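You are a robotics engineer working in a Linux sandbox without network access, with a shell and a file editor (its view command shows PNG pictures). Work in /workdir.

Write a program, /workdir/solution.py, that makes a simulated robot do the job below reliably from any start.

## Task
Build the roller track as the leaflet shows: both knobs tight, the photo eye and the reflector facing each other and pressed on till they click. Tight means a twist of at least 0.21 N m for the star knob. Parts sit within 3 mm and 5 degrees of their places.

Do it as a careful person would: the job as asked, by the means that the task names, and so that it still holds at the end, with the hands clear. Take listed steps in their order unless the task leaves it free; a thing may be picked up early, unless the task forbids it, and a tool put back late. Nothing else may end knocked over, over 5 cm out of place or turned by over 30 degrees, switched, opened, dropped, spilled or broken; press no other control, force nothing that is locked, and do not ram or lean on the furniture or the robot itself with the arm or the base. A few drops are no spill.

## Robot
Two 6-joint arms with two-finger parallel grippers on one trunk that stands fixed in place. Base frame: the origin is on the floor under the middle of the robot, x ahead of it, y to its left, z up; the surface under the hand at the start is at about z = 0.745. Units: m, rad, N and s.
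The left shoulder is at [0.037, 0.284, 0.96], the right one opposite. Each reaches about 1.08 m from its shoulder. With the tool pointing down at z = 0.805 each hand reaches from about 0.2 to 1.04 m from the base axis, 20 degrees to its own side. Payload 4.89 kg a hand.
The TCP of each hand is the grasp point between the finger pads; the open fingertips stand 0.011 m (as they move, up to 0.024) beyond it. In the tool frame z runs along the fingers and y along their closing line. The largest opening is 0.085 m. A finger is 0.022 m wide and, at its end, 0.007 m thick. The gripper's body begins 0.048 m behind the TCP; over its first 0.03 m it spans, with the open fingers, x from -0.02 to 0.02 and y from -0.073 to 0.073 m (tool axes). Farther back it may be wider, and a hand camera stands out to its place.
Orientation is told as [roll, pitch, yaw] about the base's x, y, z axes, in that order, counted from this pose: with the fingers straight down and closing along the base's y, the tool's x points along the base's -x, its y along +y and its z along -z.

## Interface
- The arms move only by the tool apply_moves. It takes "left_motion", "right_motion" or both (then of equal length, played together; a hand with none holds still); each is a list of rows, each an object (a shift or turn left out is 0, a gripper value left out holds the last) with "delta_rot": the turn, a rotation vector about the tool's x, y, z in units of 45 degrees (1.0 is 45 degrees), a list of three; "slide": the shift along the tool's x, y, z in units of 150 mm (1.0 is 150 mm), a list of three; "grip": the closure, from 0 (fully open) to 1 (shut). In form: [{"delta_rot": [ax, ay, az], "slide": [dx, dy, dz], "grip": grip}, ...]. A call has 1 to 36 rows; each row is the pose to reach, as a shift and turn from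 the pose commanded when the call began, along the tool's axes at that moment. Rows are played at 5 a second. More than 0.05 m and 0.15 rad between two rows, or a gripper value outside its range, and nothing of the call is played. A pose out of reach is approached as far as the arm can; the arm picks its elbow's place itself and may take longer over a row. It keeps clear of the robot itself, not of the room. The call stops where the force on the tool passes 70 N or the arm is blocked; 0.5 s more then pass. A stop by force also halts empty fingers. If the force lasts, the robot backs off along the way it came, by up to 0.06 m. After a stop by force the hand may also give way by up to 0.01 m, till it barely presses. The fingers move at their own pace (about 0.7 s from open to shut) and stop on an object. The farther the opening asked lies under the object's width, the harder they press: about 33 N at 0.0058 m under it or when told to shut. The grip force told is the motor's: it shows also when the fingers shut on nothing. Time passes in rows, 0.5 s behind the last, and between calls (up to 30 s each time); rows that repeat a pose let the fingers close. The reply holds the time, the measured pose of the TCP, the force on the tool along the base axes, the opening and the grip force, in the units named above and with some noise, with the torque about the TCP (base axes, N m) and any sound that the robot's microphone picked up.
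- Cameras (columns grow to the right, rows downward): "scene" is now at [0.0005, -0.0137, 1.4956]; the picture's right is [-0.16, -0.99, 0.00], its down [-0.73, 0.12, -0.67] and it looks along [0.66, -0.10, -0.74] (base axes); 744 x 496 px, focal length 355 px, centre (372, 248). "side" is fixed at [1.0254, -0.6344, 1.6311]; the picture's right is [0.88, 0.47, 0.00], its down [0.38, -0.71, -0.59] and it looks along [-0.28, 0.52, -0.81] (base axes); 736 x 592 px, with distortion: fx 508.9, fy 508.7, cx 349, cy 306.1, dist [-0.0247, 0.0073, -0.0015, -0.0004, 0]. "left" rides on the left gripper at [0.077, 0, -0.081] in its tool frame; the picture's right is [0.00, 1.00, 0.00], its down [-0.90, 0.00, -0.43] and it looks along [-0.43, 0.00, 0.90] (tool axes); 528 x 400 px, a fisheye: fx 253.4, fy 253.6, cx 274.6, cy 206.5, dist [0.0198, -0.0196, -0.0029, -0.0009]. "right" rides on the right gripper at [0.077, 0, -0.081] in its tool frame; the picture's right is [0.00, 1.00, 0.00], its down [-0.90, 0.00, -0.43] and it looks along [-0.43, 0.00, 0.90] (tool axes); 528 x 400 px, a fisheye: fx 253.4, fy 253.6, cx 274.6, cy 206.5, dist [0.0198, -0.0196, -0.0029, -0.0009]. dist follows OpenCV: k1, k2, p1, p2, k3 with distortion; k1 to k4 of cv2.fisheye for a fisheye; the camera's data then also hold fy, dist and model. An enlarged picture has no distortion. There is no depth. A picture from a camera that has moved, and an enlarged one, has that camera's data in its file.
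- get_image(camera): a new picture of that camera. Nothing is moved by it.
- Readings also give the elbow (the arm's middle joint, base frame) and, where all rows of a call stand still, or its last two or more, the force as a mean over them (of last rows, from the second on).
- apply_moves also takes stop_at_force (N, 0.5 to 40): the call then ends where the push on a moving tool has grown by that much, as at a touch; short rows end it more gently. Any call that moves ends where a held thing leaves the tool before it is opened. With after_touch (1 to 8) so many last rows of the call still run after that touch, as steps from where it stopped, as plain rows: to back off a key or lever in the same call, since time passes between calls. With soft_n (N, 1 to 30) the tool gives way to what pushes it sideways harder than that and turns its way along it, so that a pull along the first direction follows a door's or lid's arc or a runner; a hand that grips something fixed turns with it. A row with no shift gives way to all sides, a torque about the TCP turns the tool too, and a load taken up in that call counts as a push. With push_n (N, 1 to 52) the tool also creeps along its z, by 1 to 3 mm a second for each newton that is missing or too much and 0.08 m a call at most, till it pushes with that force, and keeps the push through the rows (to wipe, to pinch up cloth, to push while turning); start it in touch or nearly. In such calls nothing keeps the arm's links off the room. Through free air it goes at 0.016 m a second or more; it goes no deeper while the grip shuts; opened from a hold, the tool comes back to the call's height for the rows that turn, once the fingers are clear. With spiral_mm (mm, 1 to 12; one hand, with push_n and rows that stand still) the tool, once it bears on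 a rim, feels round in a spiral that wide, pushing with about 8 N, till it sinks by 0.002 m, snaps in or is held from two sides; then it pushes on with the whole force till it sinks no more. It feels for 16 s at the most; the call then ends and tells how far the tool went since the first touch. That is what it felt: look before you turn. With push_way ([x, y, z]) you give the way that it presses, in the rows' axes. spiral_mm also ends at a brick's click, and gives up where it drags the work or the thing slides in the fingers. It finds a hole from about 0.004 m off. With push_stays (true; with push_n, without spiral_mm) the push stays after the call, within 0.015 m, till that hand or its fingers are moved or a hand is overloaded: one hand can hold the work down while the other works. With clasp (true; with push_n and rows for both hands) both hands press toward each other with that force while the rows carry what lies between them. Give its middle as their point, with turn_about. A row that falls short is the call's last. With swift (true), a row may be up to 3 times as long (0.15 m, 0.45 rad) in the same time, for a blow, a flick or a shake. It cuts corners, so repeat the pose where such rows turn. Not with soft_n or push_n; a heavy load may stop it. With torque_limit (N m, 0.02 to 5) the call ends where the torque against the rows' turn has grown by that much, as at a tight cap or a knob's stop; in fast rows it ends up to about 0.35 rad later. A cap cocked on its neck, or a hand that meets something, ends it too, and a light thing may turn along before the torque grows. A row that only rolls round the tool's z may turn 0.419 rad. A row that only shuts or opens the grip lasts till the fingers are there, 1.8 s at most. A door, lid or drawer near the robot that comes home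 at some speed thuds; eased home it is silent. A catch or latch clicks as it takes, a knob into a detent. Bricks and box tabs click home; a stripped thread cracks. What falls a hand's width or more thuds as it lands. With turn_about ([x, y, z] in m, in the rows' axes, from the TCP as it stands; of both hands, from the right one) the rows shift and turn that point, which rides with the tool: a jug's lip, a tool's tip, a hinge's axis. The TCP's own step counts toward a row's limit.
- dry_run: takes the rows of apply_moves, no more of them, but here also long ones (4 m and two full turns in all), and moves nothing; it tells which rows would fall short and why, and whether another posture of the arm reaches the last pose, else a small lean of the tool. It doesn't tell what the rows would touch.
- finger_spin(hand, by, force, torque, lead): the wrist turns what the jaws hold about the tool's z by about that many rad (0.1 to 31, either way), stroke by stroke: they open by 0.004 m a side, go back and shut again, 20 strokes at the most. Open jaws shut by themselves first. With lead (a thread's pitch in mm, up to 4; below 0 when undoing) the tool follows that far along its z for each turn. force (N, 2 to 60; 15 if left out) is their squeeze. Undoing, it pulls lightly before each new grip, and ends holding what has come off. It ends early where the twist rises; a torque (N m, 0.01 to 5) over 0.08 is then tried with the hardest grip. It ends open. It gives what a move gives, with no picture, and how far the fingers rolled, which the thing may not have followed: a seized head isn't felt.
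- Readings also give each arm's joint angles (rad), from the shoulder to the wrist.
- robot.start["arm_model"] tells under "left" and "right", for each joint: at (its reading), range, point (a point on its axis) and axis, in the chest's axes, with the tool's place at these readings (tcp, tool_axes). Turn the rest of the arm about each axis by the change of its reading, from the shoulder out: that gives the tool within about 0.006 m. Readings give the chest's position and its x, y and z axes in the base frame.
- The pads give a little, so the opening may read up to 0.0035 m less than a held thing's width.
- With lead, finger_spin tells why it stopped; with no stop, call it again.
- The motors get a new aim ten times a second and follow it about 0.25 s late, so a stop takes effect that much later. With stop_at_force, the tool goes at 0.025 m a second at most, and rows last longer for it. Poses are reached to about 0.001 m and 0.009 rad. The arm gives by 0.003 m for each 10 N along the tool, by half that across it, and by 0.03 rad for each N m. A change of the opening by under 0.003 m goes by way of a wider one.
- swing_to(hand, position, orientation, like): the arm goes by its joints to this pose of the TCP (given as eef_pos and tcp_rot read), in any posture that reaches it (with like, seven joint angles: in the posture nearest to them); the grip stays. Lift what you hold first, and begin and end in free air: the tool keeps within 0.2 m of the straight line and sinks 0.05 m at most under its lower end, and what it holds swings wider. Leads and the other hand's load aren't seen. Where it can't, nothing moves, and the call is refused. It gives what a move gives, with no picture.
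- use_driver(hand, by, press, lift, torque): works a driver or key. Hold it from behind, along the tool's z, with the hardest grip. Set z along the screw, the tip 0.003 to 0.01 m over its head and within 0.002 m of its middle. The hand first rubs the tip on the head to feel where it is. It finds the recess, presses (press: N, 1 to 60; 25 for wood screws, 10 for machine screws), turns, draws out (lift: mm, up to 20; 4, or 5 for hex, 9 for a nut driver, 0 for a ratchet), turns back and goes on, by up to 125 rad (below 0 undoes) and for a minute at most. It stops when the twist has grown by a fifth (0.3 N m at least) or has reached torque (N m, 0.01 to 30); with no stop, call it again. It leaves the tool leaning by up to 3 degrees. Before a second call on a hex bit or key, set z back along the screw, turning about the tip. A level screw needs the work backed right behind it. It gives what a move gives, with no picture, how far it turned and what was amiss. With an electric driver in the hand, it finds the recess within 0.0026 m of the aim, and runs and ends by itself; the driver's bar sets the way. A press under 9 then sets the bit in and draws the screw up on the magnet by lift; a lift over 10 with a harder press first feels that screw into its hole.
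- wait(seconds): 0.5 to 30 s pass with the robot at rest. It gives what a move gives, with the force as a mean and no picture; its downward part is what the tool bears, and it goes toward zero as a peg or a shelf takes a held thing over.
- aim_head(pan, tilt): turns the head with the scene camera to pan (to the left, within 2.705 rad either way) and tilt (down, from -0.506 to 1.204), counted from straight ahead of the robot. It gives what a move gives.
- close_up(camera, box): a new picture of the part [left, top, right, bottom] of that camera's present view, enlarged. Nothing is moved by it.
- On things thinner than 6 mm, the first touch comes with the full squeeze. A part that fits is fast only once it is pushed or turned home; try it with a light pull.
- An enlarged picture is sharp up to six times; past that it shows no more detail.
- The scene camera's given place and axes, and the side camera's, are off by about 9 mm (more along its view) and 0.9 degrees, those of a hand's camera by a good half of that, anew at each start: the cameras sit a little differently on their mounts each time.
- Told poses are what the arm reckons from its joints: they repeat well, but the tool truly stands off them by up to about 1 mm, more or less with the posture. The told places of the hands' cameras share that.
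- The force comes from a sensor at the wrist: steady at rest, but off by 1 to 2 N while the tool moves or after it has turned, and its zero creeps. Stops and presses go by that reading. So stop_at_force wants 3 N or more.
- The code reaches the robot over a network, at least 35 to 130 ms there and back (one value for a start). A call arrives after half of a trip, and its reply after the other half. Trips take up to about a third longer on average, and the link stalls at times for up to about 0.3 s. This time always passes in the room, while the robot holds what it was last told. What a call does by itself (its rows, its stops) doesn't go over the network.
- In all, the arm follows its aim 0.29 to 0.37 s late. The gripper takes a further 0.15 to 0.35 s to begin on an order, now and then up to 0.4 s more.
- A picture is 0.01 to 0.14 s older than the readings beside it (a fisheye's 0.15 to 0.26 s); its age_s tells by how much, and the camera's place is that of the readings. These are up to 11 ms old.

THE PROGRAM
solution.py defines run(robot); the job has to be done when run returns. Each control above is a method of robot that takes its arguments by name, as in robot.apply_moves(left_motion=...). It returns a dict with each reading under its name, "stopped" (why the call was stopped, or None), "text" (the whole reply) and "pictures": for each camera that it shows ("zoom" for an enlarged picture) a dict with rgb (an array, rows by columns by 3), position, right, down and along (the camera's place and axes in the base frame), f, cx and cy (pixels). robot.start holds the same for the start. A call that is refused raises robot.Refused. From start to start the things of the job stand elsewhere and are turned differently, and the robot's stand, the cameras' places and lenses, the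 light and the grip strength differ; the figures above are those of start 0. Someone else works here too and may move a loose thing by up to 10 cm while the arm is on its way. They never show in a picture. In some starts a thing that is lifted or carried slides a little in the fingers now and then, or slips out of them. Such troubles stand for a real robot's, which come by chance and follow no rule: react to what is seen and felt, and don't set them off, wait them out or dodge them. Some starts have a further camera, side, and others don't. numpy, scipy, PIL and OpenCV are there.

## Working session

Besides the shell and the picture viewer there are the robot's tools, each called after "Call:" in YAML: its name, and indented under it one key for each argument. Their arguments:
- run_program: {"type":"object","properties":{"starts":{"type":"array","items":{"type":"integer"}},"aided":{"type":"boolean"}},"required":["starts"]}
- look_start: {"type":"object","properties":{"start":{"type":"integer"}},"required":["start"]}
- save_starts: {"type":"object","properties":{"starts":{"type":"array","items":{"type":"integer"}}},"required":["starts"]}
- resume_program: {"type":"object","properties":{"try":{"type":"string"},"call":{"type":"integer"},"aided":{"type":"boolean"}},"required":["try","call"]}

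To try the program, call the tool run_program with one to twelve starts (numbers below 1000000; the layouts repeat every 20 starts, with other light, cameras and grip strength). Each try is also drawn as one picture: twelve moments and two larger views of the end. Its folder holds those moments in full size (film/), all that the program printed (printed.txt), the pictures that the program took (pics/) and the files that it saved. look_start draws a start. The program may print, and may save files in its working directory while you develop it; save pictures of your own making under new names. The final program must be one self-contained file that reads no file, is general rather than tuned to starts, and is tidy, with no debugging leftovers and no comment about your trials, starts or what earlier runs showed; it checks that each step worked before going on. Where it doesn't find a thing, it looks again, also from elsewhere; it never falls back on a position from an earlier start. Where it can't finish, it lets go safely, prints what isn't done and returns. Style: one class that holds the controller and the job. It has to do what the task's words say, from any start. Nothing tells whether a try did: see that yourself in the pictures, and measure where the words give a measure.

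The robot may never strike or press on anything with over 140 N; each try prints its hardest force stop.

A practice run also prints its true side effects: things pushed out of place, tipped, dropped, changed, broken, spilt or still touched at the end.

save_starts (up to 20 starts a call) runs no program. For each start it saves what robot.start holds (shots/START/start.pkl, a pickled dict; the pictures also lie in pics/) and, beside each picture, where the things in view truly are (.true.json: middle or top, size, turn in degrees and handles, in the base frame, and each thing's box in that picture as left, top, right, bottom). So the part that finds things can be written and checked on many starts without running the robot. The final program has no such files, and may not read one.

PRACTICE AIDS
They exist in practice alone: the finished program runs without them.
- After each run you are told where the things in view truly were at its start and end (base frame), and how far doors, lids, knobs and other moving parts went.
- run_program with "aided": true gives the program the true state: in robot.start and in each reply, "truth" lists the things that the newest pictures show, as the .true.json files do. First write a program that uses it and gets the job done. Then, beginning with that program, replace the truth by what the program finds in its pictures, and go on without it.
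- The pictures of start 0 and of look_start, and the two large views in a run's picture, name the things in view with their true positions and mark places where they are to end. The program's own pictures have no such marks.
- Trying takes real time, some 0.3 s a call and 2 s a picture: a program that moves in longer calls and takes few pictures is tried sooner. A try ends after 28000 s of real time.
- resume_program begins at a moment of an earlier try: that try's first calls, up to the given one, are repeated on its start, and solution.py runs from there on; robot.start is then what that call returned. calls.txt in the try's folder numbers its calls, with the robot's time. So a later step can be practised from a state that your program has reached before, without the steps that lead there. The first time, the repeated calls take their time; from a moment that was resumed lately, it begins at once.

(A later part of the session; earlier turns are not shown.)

```bash
cd /workdir; cat src/30_arm.py src/40_vision.py
```

```text
    # ------------------------------------------------------------------ arms

    def __init__(self, robot):
        self.robot, self.reading = robot, robot.start
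        self.aim = {hand: self.tool(hand) for hand in SIDE}
        self.told_mount = self.pose(CAMERA_PLACE, (0, -CAMERA_TILT, 0)) @ self.at(yaw=np.pi / 2)
        self.mount = {hand: self.told_mount for hand in SIDE}
        self.table_tint = {hand: np.array([-0.22, 0.11]) for hand in SIDE}
        self.shapes, self.hands = self.make_shapes(), {}
        self.grid = np.dstack(np.meshgrid(np.arange(*MAP_X, CELL), np.arange(*MAP_Y, CELL)))
        self.quarters = self.pose(np.zeros((24, 3)), Rotation.create_group("O").as_rotvec()).round()
        self.steps, self.holds = self.make_steps(), dict.fromkeys(SIDE)
        self.hand = self.table = self.bed = self.attempt = self.trail = None
        self.room, self.foreign, self.clutter, self.loose, self.failures = [], [], [], [], []
        self.surveys = self.clicks = 0

    @property
    def held(self):
        return self.holds.get(self.hand)

    def tool(self, hand):
        pose = self.pose(self.reading[hand + "_eef_pos"])
        pose[:3, :3] = Rotation.from_euler("xyz", self.reading[hand + "_tcp_rot"]).as_matrix()
        return pose @ DOWN

    def down(self, x, y, z, yaw):
        return self.pose((x, y, z), (0, 0, yaw)) @ DOWN

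    def raised(self, pose, height):
        return self.pose((0, 0, height)) @ pose

    @staticmethod
    def posture(hand, pose):
        """The arm's stretch, the turn of its shoulder and the roll of its wrist for a tool pose."""
        wrist = pose[:3, 3] - 0.242 * pose[:3, 2] - np.multiply(ARM_BASE, (1, SIDE[hand], 1))
        turn = np.arctan2(wrist[1], wrist[0]) + SIDE[hand] * np.arcsin(min(1, 0.134 / np.hypot(*wrist[:2])))
        across = np.array([-np.sin(turn), np.cos(turn), 0])
        out = np.cross(pose[:3, 2], across)
        out /= np.linalg.norm(out)
        link = wrist - 0.1 * out
        return np.linalg.norm(link - across * (link @ across)), turn, np.arctan2(-out @ pose[:3, 1], -out @ pose[:3, 0])

    def reaches(self, hand, pose):
        stretch, _, roll = self.posture(hand, pose)
        from_other = np.hypot(pose[0, 3] - ARM_BASE[0], pose[1, 3] + ARM_BASE[1] * SIDE[hand])
        return 0.17 < stretch < 0.808 and abs(roll) < 2.9 and from_other > 0.36

    def play(self, way, opening=None, **options):
        """Takes the working hand through a list of poses; tells whether that ran without a stop."""
        hand = self.hand
        for first in range(0, len(way), 36):
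            part = np.array(way[first:first + 36])
            rows = [{"slide": (step[:3, 3] / 0.15).tolist(),
                     "delta_rot": (Rotation.from_matrix(step[:3, :3]).as_rotvec() / (np.pi / 4)).tolist()}
                    for step in np.linalg.inv(self.aim[hand]) @ part]
            for row in rows if opening is not None else ():
                row["grip"] = float(np.clip(1 - opening / 0.085, 0, 1))
            self.reading = self.robot.apply_moves(**{hand + "_motion": rows}, **options)
            start, self.aim[hand], tool = self.aim[hand], part[-1], self.tool(hand)
            self.clicks += any(sound in str(self.reading.get("heard")) for sound in ("snap", "click"))
            distance, angle = self.apart(part[-1], tool)
            stopped = self.reading["stopped"] or distance > 0.02 or angle > 0.08
            if stopped:
                run = part[-1, :3, 3] - start[:3, 3]
                share = (tool[:3, 3] - start[:3, 3]) @ run / (run @ run + 1e-12)
                self.aim[hand] = self.pose(run * share) @ start if "as much as was asked" in self.reading["text"] else tool
            if self.held:
                self.trail = tool[:2, 3]
            if self.held and self.reading[hand + "_opening"] < self.held.width - 7 * MM:
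                self.holds[hand] = None
                raise RuntimeError("it slipped out of the fingers")
            if stopped:
                return False
        return True

    def line(self, start, goal, step=0.04):
        """Poses from one to the other that start and end gently, bend round the arm's base and spare the wrist."""
        turn = sum(self.posture(self.hand, goal)[1:]) - sum(self.posture(self.hand, start)[1:])
        rest = Rotation.from_matrix((self.at(yaw=-turn) @ goal)[:3, :3] @ start[:3, :3].T).as_rotvec()
        base = complex(ARM_BASE[0], ARM_BASE[1] * SIDE[self.hand])
        ends = [complex(*pose[:2, 3]) - base for pose in (start, goal)]
        length = np.linalg.norm(goal[:3, 3] - start[:3, 3])
        count = int(np.pi / 2 * max(length / step, (abs(turn) + np.linalg.norm(rest)) / 0.14) * 1.05) + 1
        way = []
        for share in (1 - np.cos(np.arange(1, count + 1) * np.pi / count)) / 2:
            spot = base + (abs(ends[0]) + share * (abs(ends[1]) - abs(ends[0]))) * np.exp(
                1j * (np.angle(ends[0]) + share * np.angle(ends[1] / ends[0])))
            way.append(self.at(yaw=turn * share) @ self.pose(turn=rest * share) @ start)
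            way[-1][:3, 3] = spot.real, spot.imag, start[2, 3] + share * (goal[2, 3] - start[2, 3])
        return way

    def move(self, *goals, opening=None):
        """Moves through free air by way of the given poses, and makes sure that the hand has arrived."""
        hand, way = self.hand, [self.aim[self.hand]]
        for goal in goals:
            way += self.line(way[-1], goal)
        for _ in range(3):
            if not self.play(way[1:] + way[-1:] * 2, opening):
                break
            miss = self.tool(hand)[:3, 3] - goal[:3, 3]
            twist = Rotation.from_matrix(self.tool(hand)[:3, :3] @ goal[:3, :3].T).as_rotvec()
            miss, twist = miss - miss.clip(-0.6 * MM, 0.6 * MM), twist - twist.clip(-0.006, 0.006)
            self.aim[hand] = self.pose(turn=twist) @ goal
            self.aim[hand][:3, 3] = goal[:3, 3] + miss
            if np.linalg.norm(miss) < 0.7 * MM and np.linalg.norm(twist) < 0.004:
                return
            way = [self.aim[hand]] + self.line(self.aim[hand], goal)
        if self.reading["stopped"] or self.apart(self.tool(hand), goal)[0] > 3 * MM:
            raise RuntimeError("a move fell short")

    def obstacles(self, without=()):
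        things = [thing for thing in self.loose if all(thing is not other for other in without)]
        found = self.room + self.clutter + [(self.shapes[thing.kind].solids, thing.pose) for thing in things]
        return found if self.bed is None else found + [(self.track().solids, self.bed)]

    def track(self):
        return self.joined([("bed", np.eye(4))] + [(step.kind, step.place) for step in self.steps if step.done])

    def travel(self, goal, opening=None):
        """Goes up, across above everything in the way, and down to a pose."""
        points = self.hand_points(opening or self.reading[self.hand + "_opening"])[::3]
        if self.held:
            points = np.vstack([points, self.carry(self.held.pose, self.shapes[self.held.kind].edges[::2, 0])])
        start = self.aim[self.hand]
        ends, obstacles = [start, goal], self.obstacles()
        for height in np.arange(min(start[2, 3], goal[2, 3]), 1.2, 0.015):
            lifted = [self.raised(pose, max(0, height - pose[2, 3])) for pose in (start, goal)]
            ends = [new if self.reaches(self.hand, new) else old for new, old in zip(lifted, ends)]
            if height > max(start[2, 3], goal[2, 3]) - 0.015:
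                swept = self.carry(np.array(ends + self.line(*ends, step=0.015)), points)
                if swept[..., 2].min() > TABLE + 0.02 and self.clearance(swept, obstacles).min() > 0.011:
                    break
        self.move(*ends, goal, opening=opening)

    def feel(self, goal, force, step):
        """Goes straight to a pose in short steps; tells whether it got there without a touch of that force."""
        start = self.aim[self.hand]
        count = int(np.linalg.norm(goal[:3, 3] - start[:3, 3]) / step) + 1
        way = [self.pose((start[:3, 3] - goal[:3, 3]) * (1 - k / count)) @ goal for k in range(1, count + 1)]
        return self.play(way + way[-1:], stop_at_force=force)

    def grip(self, opening):
        self.play([self.aim[self.hand]] * 5, opening)

    def park(self):
        if self.hand:
            self.travel(self.down(0.4, 0.78 * SIDE[self.hand], 1.15, 0.6 * SIDE[self.hand]))
        self.hand = None

    def use(self, hand):
        """Makes a hand the working one; the other waits aside."""
        if hand != self.hand:
            self.park()
            self.hand = hand

    # ------------------------------------------------------------------ pictures

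    def look(self, box):
        return self.make_view(self.hand, self.robot.close_up(camera=self.hand, box=box)["pictures"]["zoom"])

    def make_view(self, hand, picture):
        axes = Rotation.from_matrix(np.array([picture["right"], picture["down"], picture["along"]]).T).as_matrix()
        tool = self.pose(self.reading[hand + "_eef_pos"])
        tool[:3, :3] = axes @ self.told_mount[:3, :3].T
        rgb = np.asarray(picture["rgb"], np.float32)
        return Record(hand=hand, tool=tool, f=picture["f"], centre=np.array([picture["cx"], picture["cy"]]) - 0.5,
                      size=np.array(rgb.shape[1::-1]), tone=cv2.GaussianBlur(rgb, (0, 0), 0.7), ridges={},
                      colours=self.colour_maps(hand, rgb), fingers=self.gripper(self.reading[hand + "_opening"]))

    def colour_maps(self, hand, rgb):
        """How well each pixel suits each colour, judged against the table's own tint and brightness."""
        def ramp(value, low, high):
            return np.clip((value - low) / (high - low), 0, 1).astype(np.float32)

        logs = np.log(cv2.GaussianBlur(rgb, (0, 0), 0.9) + 6)
        tint, level = logs[..., (0, 2)] - logs[..., 1:2], logs.mean(-1)
        table, sample = self.table_tint[hand], tint[::3, ::3][level[::3, ::3] > 4]
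        for reach in (0.1, 0.08, 0.06, 0.05):
            near = np.linalg.norm(sample - table, axis=1) < reach
            if near.sum() > 1500:
                table = sample[near].mean(0)
        self.table_tint[hand] = 0.7 * self.table_tint[hand] + 0.3 * table
        red, blue = np.moveaxis(tint - table - (0.19, -0.12), -1, 0)
        strength, hue = np.hypot(red, blue), np.degrees(np.arctan2(blue, red))

        def coloured(middle, width, least):
            off = np.abs((hue - middle + 180) % 360 - 180)
            return ramp(off, width + 5, width - 5) * ramp(strength, 0.75 * least, 1.25 * least)

        maps = {"blue": coloured(132, 22, 0.45), "green": coloured(210, 28, 0.4), "yellow": coloured(275, 16, 0.6),
                "orange": coloured(307, 16, 0.55), "red": coloured(355, 28, 0.4)}
        maps["table"] = coloured(150, 35, 0.125) * (1 - maps["blue"])
        weight = cv2.resize(maps["table"] * (level > 3.8), None, fx=0.125, fy=0.125, interpolation=cv2.INTER_AREA)
        small = cv2.resize(level * maps["table"] * (level > 3.8), weight.shape[::-1], interpolation=cv2.INTER_AREA)
        usual = (small.sum() + 4.9) / (weight.sum() + 1)
        around = (cv2.GaussianBlur(small, (0, 0), 2.5) + 0.02 * usual) / (cv2.GaussianBlur(weight, (0, 0), 2.5) + 0.02)
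        level -= cv2.resize(around.astype(np.float32), level.shape[::-1])
        maps["grey"] = ramp(strength, 0.17, 0.09)
        maps["light"] = maps["grey"] * ramp(level, -0.25, -0.05)
        maps["dark"] = maps["grey"] * ramp(level, -0.05, -0.25)
        maps["black"] = ramp(strength, 0.3, 0.2) * ramp(level, -0.5, -0.8)
        maps["track"] = np.max([maps[colour] for colour in ("dark", "blue", "green", "yellow")], axis=0)
        maps["table"] *= ramp(level, -1.3, -0.9)
        return maps

    def camera(self, view):
        return view.tool @ self.mount[view.hand]

    def project(self, view, points, camera=None):
        seen = self.carry(np.linalg.inv(self.camera(view) if camera is None else camera), points)
        return seen[..., :2] / np.maximum(seen[..., 2:], 0.01) * view.f + view.centre

    def in_sight(self, view, points, blockers=()):
        """Which points are in the picture and hidden by neither the hand nor the blockers (solids, pose)."""
        pixels = self.project(view, points)
        free = np.all((pixels > 4) & (pixels < view.size - 5), axis=1)
        for solids, pose in [(view.fingers, view.tool), *blockers]:
            back = np.linalg.inv(pose)
            eye, ends = (back @ self.camera(view))[:3, 3], self.carry(back, points)
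            for solid in solids:
                outside = solid.planes[:, :3] @ eye + solid.planes[:, 3] + 0.05 * MM
                if outside.max() > 0:
                    rate = (ends - eye) @ solid.planes[:, :3].T + 1e-12
                    enter = np.where(rate < 0, -outside / rate, 0).max(1)
                    free &= enter > np.where(rate > 0, -outside / rate, 1).min(1).clip(max=1)
        return free

    def features(self, views, shape, pose, blockers):
        """For each view that shows enough of a model: the edge points and the upward skin points in sight."""
        blockers, sights = [(shape.solids, pose), *blockers], []
        bend = np.einsum("nj,nj->n", shape.edges[:, 2], shape.edges[:, 3])
        for view in views:
            eye = (np.linalg.inv(pose) @ self.camera(view))[:3, 3]
            facing = np.einsum("nkj,nj->nk", shape.edges[:, 2:], eye - shape.edges[:, 0]) > 0
            edges = shape.edges[np.where((bend > 0.8) & (bend < 0.999), facing[:, 0] != facing[:, 1], facing.any(1))]
            edges = edges[self.in_sight(view, self.carry(pose, edges[:, 0]), blockers)]
            rays = eye - shape.skin[:, 0]
            shown = np.einsum("nj,nj->n", shape.skin[:, 1], rays) > 0.35 * np.linalg.norm(rays, axis=1)
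            shown &= shape.skin[:, 1] @ pose[2, :3] > (0.3 if "light" in shape.colours else -0.3)
            shown &= self.in_sight(view, self.carry(pose, shape.skin[:, 0]), blockers)
            sights.append(Record(view=view, points=edges[:, 0], along=edges[:, 1], skin=shape.skin[shown, 0],
                                 colours=shape.colours[shown]))
        return [seen for seen in sights if len(seen.points) >= 12]

    def edge_normals(self, seen, pose):
        pixels = self.project(seen.view, self.carry(pose, seen.points))
        along = self.project(seen.view, self.carry(pose, seen.points + seen.along * 1e-4)) - pixels
        return pixels, along[:, ::-1] * (-1, 1) / (np.linalg.norm(along, axis=1, keepdims=True) + 1e-12)

    def ridge_maps(self, view, blur):
        """For eight directions, how clearly an edge across it runs through each pixel, or within so many of it."""
        if blur and blur not in view.ridges:
            disc = cv2.getStructuringElement(cv2.MORPH_ELLIPSE, (2 * blur + 1,) * 2)
            view.ridges[blur] = np.array([cv2.GaussianBlur(cv2.dilate(ridge, disc), (0, 0), blur / 2 + 0.25)
                                          for ridge in self.ridge_maps(view, 0)])
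        elif blur not in view.ridges:
            roots = np.sqrt(view.tone + 10)
            dx, dy = cv2.Sobel(roots, -1, 1, 0, scale=1 / 8), cv2.Sobel(roots, -1, 0, 1, scale=1 / 8)
            slopes = np.array([np.linalg.norm(dx * np.cos(angle) + dy * np.sin(angle), axis=2)
                               for angle in np.arange(8) * np.pi / 8])
            clear = np.maximum(slopes - np.roll(slopes, 4, axis=0) - 0.03, 0)
            view.ridges[0] = (255 * clear / (clear + 0.25)).astype(np.uint8)
        return view.ridges[blur]

    def match_edges(self, seen, pose, reach):
        """Where the picture shows an edge within reach (pixels) of each model edge point."""
        pixels, normals = self.edge_normals(seen, pose)
        steps = np.arange(-reach - 1, reach + 1.1, 0.5)
        grid = (pixels[:, None] + steps[:, None] * normals[:, None]).astype(np.float32)
        profile = cv2.remap(seen.view.tone, grid[..., 0], grid[..., 1], cv2.INTER_CUBIC, borderMode=cv2.BORDER_REPLICATE)
        slope, steps = np.linalg.norm(profile[:, 2:] - profile[:, :-2], axis=2), steps[2:-2]
        left, middle, right = slope[:, :-2], slope[:, 1:-1], slope[:, 2:]
        merit = np.where((middle >= left) & (middle > right), middle * np.exp(-(steps / reach) ** 2), 0)
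        best = np.arange(len(pixels)), merit.argmax(1)
        finer = 0.25 * (left[best] - right[best]) / np.minimum(left[best] - 2 * middle[best] + right[best], -1e-6)
        weight = np.where(merit[best] > 0, np.clip((middle[best] - 3) / 12, 0, 1), 0)
        return pixels + (steps[best[1]] + finer.clip(-0.25, 0.25))[:, None] * normals, normals, weight

    def rate(self, sights, pose, trials, blur):
        """How well each trial pose near a pose suits the pictures: its edges and its colours, both from 0 to 1."""
        def cells(view, points):
            pixels = np.rint(self.project(view, self.carry(trials, points))).astype(int)
            return pixels[..., 1].clip(0, view.size[1] - 1), pixels[..., 0].clip(0, view.size[0] - 1)

        edges, shares = [], []
        stride = 1 + len(trials) * sum(len(seen.points) for seen in sights) // 400000
        for seen in sights:
            view, normals = seen.view, self.edge_normals(seen, pose)[1][::stride]
            direction = np.rint(np.arctan2(normals[:, 1], normals[:, 0]) * 8 / np.pi).astype(int) % 8
            edges.append(self.ridge_maps(view, int(blur))[(direction, *cells(view, seen.points[::stride]))])
            shares += [view.colours[colour][cells(view, seen.skin[seen.colours == colour])] for colour in set(seen.colours)]
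        return np.hstack(edges).mean(1) / 255, np.hstack(shares).mean(1) if shares else np.zeros(len(trials))

    def fit(self, views, shape, guess, spread, blockers=(), axes=None):
        """The model's pose in some views, within a spread (three shifts in mm, three turns in degrees, along the
        base's or the given axes) of a guess, with how well its edges and colours suit; None if out of sight."""
        spread = np.r_[np.multiply(spread[:3], MM), np.radians(spread[3:])]
        frame = self.pose(self.carry(guess, shape.middle)[0])
        frame[:3, :3] = np.eye(3) if axes is None else axes[:3, :3]
        rest = np.linalg.inv(frame) @ guess

        def moved(step):
            return frame @ self.pose(step[..., :3] * spread[:3], step[..., 3:] * spread[3:]) @ rest

        def pixels_near(sights, step, size):
            nearby = moved(step + size * np.eye(7, 6, -1))
            return np.hstack([self.project(seen.view, self.carry(nearby, seen.points)) for seen in sights])

        def refine(step):
            sights = self.features(views, shape, moved(step), blockers)
            if not sights:
                return None
            for reach in (3, 2, 2, 1.5):
                matches = [self.match_edges(seen, moved(step), reach) for seen in sights]
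                found, normals, weight = map(np.concatenate, zip(*matches))
                for _ in range(3):
                    off = ((pixels_near(sights, step, 1e-3) - found) * normals).sum(-1)
                    slope = (off[1:] - off[0]) / 1e-3
                    trust = slope * weight / (1 + (off[0] * 2.4 / reach) ** 2) ** 2 * min(2, 400 / len(weight))
                    firmness = trust @ slope.T + 4 * np.eye(6)
                    step = step - np.linalg.solve(firmness, trust @ off[0] + 4 * step)
            pose = moved(step)
            (edge,), (colour,) = self.rate(sights, pose, pose[None], 0)
            merit = np.mean(weight / (1 + (off[0] / 0.7) ** 2)) + 0.5 * edge + 0.2 * colour - 0.01 * step @ step
            return Record(pose=pose, edge=edge, colour=colour, merit=merit, sights=sights, count=len(weight),
                          step=step, firmness=firmness)

        random, steps, width = np.random.default_rng(0), np.zeros((1, 6)), np.ones(6)
        for _ in range(6):
            sights = self.features(views, shape, moved(steps[0]), blockers)
            if not sights:
                return None
            nearby = pixels_near(sights, steps[0], 1)
            sweep = np.linalg.norm(nearby[1:] - nearby[0], axis=-1).mean(1)
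            trials = steps[random.integers(len(steps), size=1500)] + random.uniform(-1, 1, (1500, 6)) * width
            steps, blur = np.vstack([steps, trials]).clip(-1.2, 1.2), (sweep * width).max() / 7
            edge, colour = self.rate(sights, moved(steps[0]), moved(steps), blur)
            steps = steps[np.argsort(-(edge + 0.5 * colour - 0.01 * (steps ** 2).sum(1)))[:30]]
            width = np.minimum(width, 3.2 * blur / (sweep + 1e-9))
            if blur < 1:
                break
        distinct = [steps[0]]
        for step in steps[1:]:
            if min(np.abs((step - other) * sweep).max() for other in distinct) > 2.5:
                distinct.append(step)
        best = self.best_of(map(refine, distinct[:3] + [np.zeros(6)]))
        if best is None:
            return None
        sizes, ways = np.linalg.eigh(best.firmness / np.outer(sweep + 1, sweep + 1))
        weakest = ways[:, np.argmax(np.abs(ways).T @ sweep / sizes ** 0.5)] / (sweep + 1)
        return self.best_of([best] + [refine(best.step + shift * weakest) for shift in (-7, 7)])

    @staticmethod
    def best_of(fits):
        return max(filter(None, fits), key=lambda fit: fit.merit, default=None)
```

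```bash
cd /workdir; cat src/50_find.py
```

```text
    # ------------------------------------------------------------------ finding things

    def chart(self, views, colour, height, blockers=(), alike=None):
        """A colour's share in each cell of the map at some heights (mm) over the table, and in how many views.
        What the blockers cover does not count; with alike, only where their uppermost solid has such a colour."""
        covers = sorted(((self.carry(pose, solid.corners), not alike or solid.colour in alike)
                         for solids, pose in blockers for solid in solids), key=lambda cover: cover[0][:, 2].max())
        total = np.zeros((np.size(height), *self.grid.shape[:2], 2), np.float32)
        for view in views:
            hidden = np.zeros(view.size[::-1], np.float32)
            for corners, hides in covers + [(self.carry(view.tool, solid.corners), True) for solid in view.fingers[3:]]:
                outline = self.project(view, corners).clip(-5000, 5000)
                cv2.fillConvexPoly(hidden, cv2.convexHull(outline.astype(np.int32)), int(hides))
            free = 1 - cv2.dilate(hidden, np.ones((7, 7)))
            lens = np.array([[view.f, 0, view.centre[0]], [0, view.f, view.centre[1]], [0, 0, 1]])
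            for layer, z in zip(total, np.atleast_1d(height)):
                cells = np.array([[CELL, 0, MAP_X[0]], [0, CELL, MAP_Y[0]], [0, 0, TABLE + z * MM], [0, 0, 1]])
                layer += cv2.warpPerspective(np.dstack([view.colours[colour] * free, free]),
                                             lens @ np.linalg.inv(self.camera(view))[:3] @ cells, layer.shape[1::-1],
                                             flags=cv2.INTER_LINEAR | cv2.WARP_INVERSE_MAP)
        return (total[..., 0] / (total[..., 1] + 0.01)).squeeze(), total[..., 1].squeeze()

    @staticmethod
    def blobs(mask, least):
        """The connected regions of a mask, without what is narrower than so many cells; the largest first."""
        mask = cv2.morphologyEx(mask.astype(np.uint8), cv2.MORPH_OPEN, np.ones((least, least)))
        count, labels = cv2.connectedComponents(mask, connectivity=4)
        return [labels == label + 1 for label in np.argsort(-np.bincount(labels.ravel(), minlength=count)[1:])[:40]]

    def map_table(self, views):
        """Finds the table's top, the wall behind it and the leaflets that lean before the wall."""
        share = self.chart(views, "table", 0)[0]
        sure = self.blobs(share > 0.6, 5)
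        if not sure:
            raise RuntimeError("the table is not in sight")
        bare = self.blobs(share > 0.12, 4)[0]
        outline = cv2.boxPoints(cv2.minAreaRect(cv2.findNonZero(sure[0].astype(np.uint8))))
        top = cv2.fillConvexPoly(np.zeros(bare.shape, np.uint8), outline.astype(np.int32), 1)
        self.table = cv2.erode(top, np.ones((9, 9))) > 0
        wall = self.grid[self.table][:, 0].max() / MM
        solids = [self.block((wall, wall + 100), 1500, (0, 1000))]
        for blob in self.blobs(self.table & ~bare, 35):
            x, y = self.grid[blob].T / MM
            if x.max() > wall - 60:
                sides = y[x < x.min() + 40].min(), y[x < x.min() + 40].max()
                solids.append(self.solid([(x.min() + back, side, z) for back, z in LEAFLET for side in sides]))
                self.table &= cv2.dilate(blob.astype(np.uint8), np.ones((5, 5))) == 0
        self.room = [([solid], self.pose((0, 0, TABLE))) for solid in solids]

    def map_clutter(self, views):
        """Makes an obstacle of each small thing on the table that is not a part of the job."""
        self.clutter = []
        share, seen = self.chart(views, "table", 0, self.obstacles()[len(self.room):])
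        for blob in self.blobs(cv2.dilate((self.table & (seen > 0.5) & (share < 0.3)).astype(np.uint8), np.ones((3, 3))), 7):
            rim = cv2.convexHull((self.grid[blob] / MM).astype(np.float32))[:, 0]
            if np.ptp(rim, axis=0).max() < 130:
                solid = self.solid([(x, y, z) for x, y in rim for z in (0, 35)], "any")
                self.clutter.append(([solid], self.pose((0, 0, TABLE))))

    def on_table(self, points):
        cells = np.rint((points[..., :2] - self.grid[0, 0]) / CELL).astype(int).clip(0, np.array(self.table.shape[::-1]) - 1)
        return self.table[cells[..., 1], cells[..., 0]]

    def spots(self, views, kind, count, blockers):
        """The poses on the table where a thing's colour best fills its outline and ends there, with that score."""
        colour, length, width, height = LOOKS[kind]
        share = self.chart(views, colour, height, blockers)[0]
        half = int(np.hypot(length, width) / 2 * MM / CELL) + 6
        y, x = np.mgrid[-half:half + 1, -half:half + 1] * CELL / MM
        best, yaws = np.full(share.shape, -1.0), np.zeros(share.shape)
        for yaw in np.arange(0, np.pi, min(0.2, 8 / max(length, width))):
            out = np.maximum(np.abs(x * np.cos(yaw) + y * np.sin(yaw)) - length / 2,
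                             np.abs(y * np.cos(yaw) - x * np.sin(yaw)) - width / 2)
            core, rim = np.clip(0.5 - out / 2, 0, 1), np.clip(3.5 - np.abs(out - 6), 0, 1)
            score = cv2.filter2D(share, -1, core / core.sum() - 0.8 * rim / rim.sum())
            best, yaws = np.maximum(score, best), np.where(score > best, yaw, yaws)
        if kind == "reflector":
            best *= np.clip(0.5 + 15 * cv2.blur(self.chart(views, "red", height)[0], (23, 23)), 0, 1)
        best[~self.table], found = -1, []
        while len(found) < count and best.max() > 0.3:
            peak = np.unravel_index(best.argmax(), best.shape)
            pose = self.pose((*self.grid[peak], TABLE + height * MM * (kind == "roller")), (0, 0, yaws[peak]))
            found.append((pose, best[peak]))
            best[np.all(np.abs((self.grid - self.grid[peak]) @ pose[:2, :2]) < (0.8 * length * MM, width * MM), axis=-1)] = -1
        return found

    def identify(self, views, kind, guess, reach, blockers):
        """The best fit of a thing near a guess, whichever way it faces, in the view that shows it best."""
        shape = self.track() if kind == "bed" else self.shapes[kind]
        points = self.carry(guess, shape.edges[::5, 0])
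        view = max(views, key=lambda view: self.in_sight(view, points, blockers).mean()
                   - np.linalg.norm(self.camera(view)[:3, 3] - guess[:3, 3]))
        rise, tilt = (3, 6) if kind == "roller" else (0.15, 0.2)
        ways = {"bed": 2, "eye": 4, "reflector": 4}.get(kind, 1)
        spread = reach, reach, rise, 0.2, tilt, 3 + 400 / max(LOOKS[kind][1:3])
        return self.best_of(self.fit([view], shape, guess @ self.at(yaw=2 * np.pi * k / ways), spread, blockers, guess)
                            for k in range(ways))

    def find(self, views, kind, count, before, blockers=()):
        """The poses of up to so many standing things of a kind, the surest first; tries also where they were before."""
        fits = [(self.identify(views, kind, pose, 14 if kind == "bed" else 8, blockers), score)
                for pose, score in self.spots(views, kind, count + 3, blockers) + [(pose, 0.5) for pose in before]]
        found, least = [], 0.3 if kind in ("bed", "cradle") else 0.45
        for fit, _ in sorted((pair for pair in fits if pair[0]), key=lambda pair: -pair[0].merit - pair[1]):
            if fit.edge > least and fit.colour > 0.5 and all(self.apart(fit.pose, pose)[0] > 0.012 for pose in found):
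                found.append(fit.pose)
        return found[:count]

    def bodies(self, views, kind, least):
        """The points of each body of a part's colour that so many views show and no known thing accounts for."""
        colour, heights = LOOKS[kind][0], np.arange(4, 100, 6)
        share, seen = self.chart(views, colour, heights, self.obstacles()[len(self.room):],
                                 (colour, "any", *ALIKE.get(colour, ())))
        filled = (share > 0.6) & (seen > least - 0.5) & self.table
        labels, count = ndimage.label(ndimage.binary_opening(filled, np.ones((1, 4, 4))))
        found = []
        for label in np.argsort(-np.bincount(labels.ravel(), minlength=count)[1:])[:12]:
            layer, row, column = np.nonzero(labels == label + 1)
            found.append(np.c_[self.grid[row, column], TABLE + heights[layer] * MM])
        return found

    def go_near(self, goal):
        """Takes the open hand to a pose, or as near to it as it reaches and the room allows."""
        for _ in range(200):
            if not self.reaches(self.hand, goal) or self.clearance(self.carry(goal, self.hand_points(0.085)), self.room) < 0.02:
                goal[:2, 3] += 0.02 * ((0.45, 0.2 * SIDE[self.hand]) - goal[:2, 3])
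        try:
            self.travel(goal, opening=0.085)
        except RuntimeError:
            if self.reading["stopped"]:
                raise

    def look_from(self, goal):
        self.go_near(goal)
        return self.look(FAR_BOX)

    def look_around(self, point, radius):
        """Slanting views of what lies round a point from four sides, from high enough to clear all on the table."""
        def stations(hand):
            ahead = self.posture(hand, self.down(*point, 0))[1]
            back = self.pose(-self.carry(self.told_mount, np.array([0, 0, LOOK_DISTANCE]))[0])
            return [self.down(*point, ahead + yaw) @ back for yaw in np.array([-3, -1, 1, 3]) * np.pi / 4]

        self.use(max(SIDE, key=lambda hand: sum(self.reaches(hand, goal) for goal in stations(hand))
                     + 0.5 * (hand == self.hand) + 0.1 * SIDE[hand] * point[1]))
        lens, views = self.robot.start["pictures"][self.hand], []
        half = lens["f"] * radius / LOOK_DISTANCE
        for goal in stations(self.hand):
            self.go_near(goal)
            ray = self.carry(np.linalg.inv(self.tool(self.hand) @ self.mount[self.hand]), point)[0]
            middle = (lens["cx"], lens["cy"]) + lens["f"] * np.arctan(ray[:2] / ray[2])
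            middle = middle.clip(half, np.array(lens["rgb"].shape[1::-1]) - half)
            views.append(self.look(np.r_[middle - half, middle + half].round().astype(int).tolist()))
        return views

    def recognise(self, views, kind, point):
        """The best fit of a part near a point, however it lies, or over its place in the track."""
        shape, guided = self.shapes[kind], SEATS[kind][2]
        place = self.bed @ self.next_step(kind).place @ self.at(z=guided / 2)
        fits = [self.fit(views, shape, place, (3, 3, guided / 2 + 1, 2, 3, 3), self.obstacles(), place)]
        near = [body for body in self.bodies(views, kind, 2) if np.hypot(*(body - point).T[:2]).min() < 0.08]
        for body in near[:2]:
            middle = np.percentile(body, (2, 98), axis=0).mean(0)
            across = np.linalg.svd((body - middle)[:, :2], full_matrices=False)[2][0]
            slope = np.polyfit(body[:, :2] @ across, body[:, 2], 1)[0] * (LOOKS[kind][1] > 60)
            frame = self.pose(middle, (0, 0, np.arctan2(*across[::-1]))) @ self.pose(turn=(0, -np.arctan(slope), 0))
            spread = (25, 8, 12, 30, 6, 4) if kind in BARS else (12, 12, 12, 25, 25, 20 if LOOKS[kind][1] > 60 else 45)
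            fits += [self.fit(views, shape, frame @ turn @ self.pose(-shape.middle), spread, self.obstacles(), frame)
                     for turn in self.attitudes(kind)]
        return max((fit for fit in fits if fit and fit.edge > 0.4 and fit.colour > 0.3),
                   key=lambda fit: np.sqrt(fit.count) * (fit.merit - 0.5), default=None)

    def examine(self, kind, spot):
        """Looks closely for a part near a spot. It is a stray unless it stands on the table."""
        point = np.append(spot[:2], TABLE + 0.03)
        fit = self.recognise(self.look_around(point, 0.19 if kind in BARS else 0.1), kind, point)
        if fit:
            height = self.carry(fit.pose, self.shapes[kind].corners)[:, 2].min() - TABLE
            stray = self.askew(kind, fit.pose[2, :3]) > 0.13 or height > (9 if kind == "roller" else 3) * MM
            pose = fit.pose if stray else self.level(fit.pose) if kind == "roller" else self.resting(fit.pose)
            self.loose.append(Record(kind=kind, pose=pose, stray=stray, sure=True))

    def search(self, views, kind, count):
        """Looks for missing parts wherever their colour shows, first near where the last part was handled."""
        spots, count = [body.mean(0)[:2] for body in self.bodies(views, kind, 1)], count + len(self.loose)
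        if self.trail is not None:
            spots.sort(key=lambda spot: np.linalg.norm(spot - self.trail))
            spots.insert(sum(np.linalg.norm(spot - self.trail) < 0.15 for spot in spots[:2]), self.trail)
        for spot in spots[:count - len(self.loose) + 4]:
            if len(self.loose) < count:
                self.examine(kind, spot)

    def find_parts(self, views):
        """Finds the parts that are still to be built in; those that are new or missing get a closer look."""
        built = [(self.shapes[step.kind].solids, self.bed @ step.place) for step in self.steps if step.done]
        wanted = Counter(["cradle"] + [step.kind for step in self.steps if not step.done])
        known, self.loose, self.clutter, doubtful = self.loose, [], self.foreign, []
        for kind, count in wanted.items():
            before = [thing.pose for thing in known if thing.kind == kind and thing.sure and not thing.stray]
            for pose in self.find(views, kind, count, before, built):
                sure = self.trail is None or kind == "cradle" or any(np.hypot(*(pose - old)[:2, 3]) < 0.008 for old in before)
                (self.loose if sure else doubtful).append(Record(kind=kind, pose=pose, stray=False, sure=True))
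        for thing in doubtful:
            self.examine(thing.kind, thing.pose[:2, 3])
        for kind, count in (wanted - Counter(["cradle"] + [thing.kind for thing in self.loose])).items():
            self.search(views, kind, count)
        self.map_clutter(views)
        if len(self.loose) == sum(wanted.values()):
            self.foreign = self.clutter

    def survey(self):
        """Looks over the table with both hands, each time from a little elsewhere, and finds what is on it."""
        views, (dx, dy, yaw) = [], SURVEY_SHIFTS[self.surveys % len(SURVEY_SHIFTS)]
        self.surveys += 1
        for hand in sorted(SIDE, key=lambda hand: hand != self.hand):
            self.use(hand)
            views += [self.look_from(self.down(x + dx, (y + dy) * SIDE[hand], 1.1, yaw * SIDE[hand]))
                      for x, y in SURVEY]
        self.map_table(views)
        before = [] if self.bed is None else [self.resting(self.bed)]
        beds = self.find(views, "bed", 1, before)
        if not beds:
            raise RuntimeError("the bed is not in sight")
        self.bed = beds[0] @ self.at(yaw=np.pi * any(beds[0][:3, 0] @ old[:3, 0] < 0 for old in before))
        for hand in sorted(SIDE, key=lambda hand: hand != self.hand):
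            if self.mount[hand] is self.told_mount:
                self.use(hand)
                self.calibrate()
        self.map_table(views)
        self.find_parts(views)

    def follow_arrow(self, views):
        """Turns the bed's frame round if the flow arrow's white head shows at its other end."""
        def brightness(pose):
            points = self.carry(pose, np.array(list(product((54, 56, 58), (-5, -3, 3, 5), [BED_TOP]))) * MM)
            pixels = [self.project(view, points)[self.in_sight(view, points)].round().astype(int) for view in views]
            return np.vstack([view.tone[y, x] for view, (x, y) in zip(views, map(np.transpose, pixels))]).mean()

        self.bed = max(self.bed, self.bed @ self.at(yaw=np.pi), key=brightness)

    def calibrate(self):
        """Finds how the working hand's camera sits on its mount, from views of the bed."""
        hand, shape = self.hand, self.track()
        views = [self.look_from(self.down(*self.bed[:2, 3] + (0.03 * np.cos(yaw), shift + 0.03 * np.sin(yaw)), z, yaw))
                 for shift, z, yaw in ((0.1, 1.02, 0), (-0.1, 1.02, 0), (0, 0.95, 1.5), (0, 0.95, -1.5))]
        for spread in ((14, 14, 8, 1.5, 1.5, 3), (3, 3, 3, 0.7, 0.7, 1)):
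            fits = [self.fit([view], shape, self.bed, spread) for view in views]
            fits = [fit for fit in fits if fit and fit.edge > 0.3]
            if len(fits) < 3:
                self.mount[hand] = self.told_mount
                raise RuntimeError("the bed is not where it was seen")

            def unpack(values):
                return (self.told_mount @ self.pose(values[:3] * 0.004, values[3:6] * 0.008),
                        self.bed @ self.at(values[6] * 30, values[7] * 30, 0, values[8] * 0.1))

            def misfit(values):
                mount, bed = unpack(values)
                parts = [values]
                for fit in fits:
                    view, points = fit.sights[0].view, fit.sights[0].points[::fit.count // 12]
                    parts.append((self.project(view, self.carry(bed, points), view.tool @ mount)
                                  - self.project(view, self.carry(fit.pose, points))).ravel())
                return np.concatenate(parts)

            self.bed = self.resting(self.bed)
            self.mount[hand], self.bed = unpack(least_squares(misfit, np.zeros(9), loss="soft_l1").x)
            self.follow_arrow(views)
```

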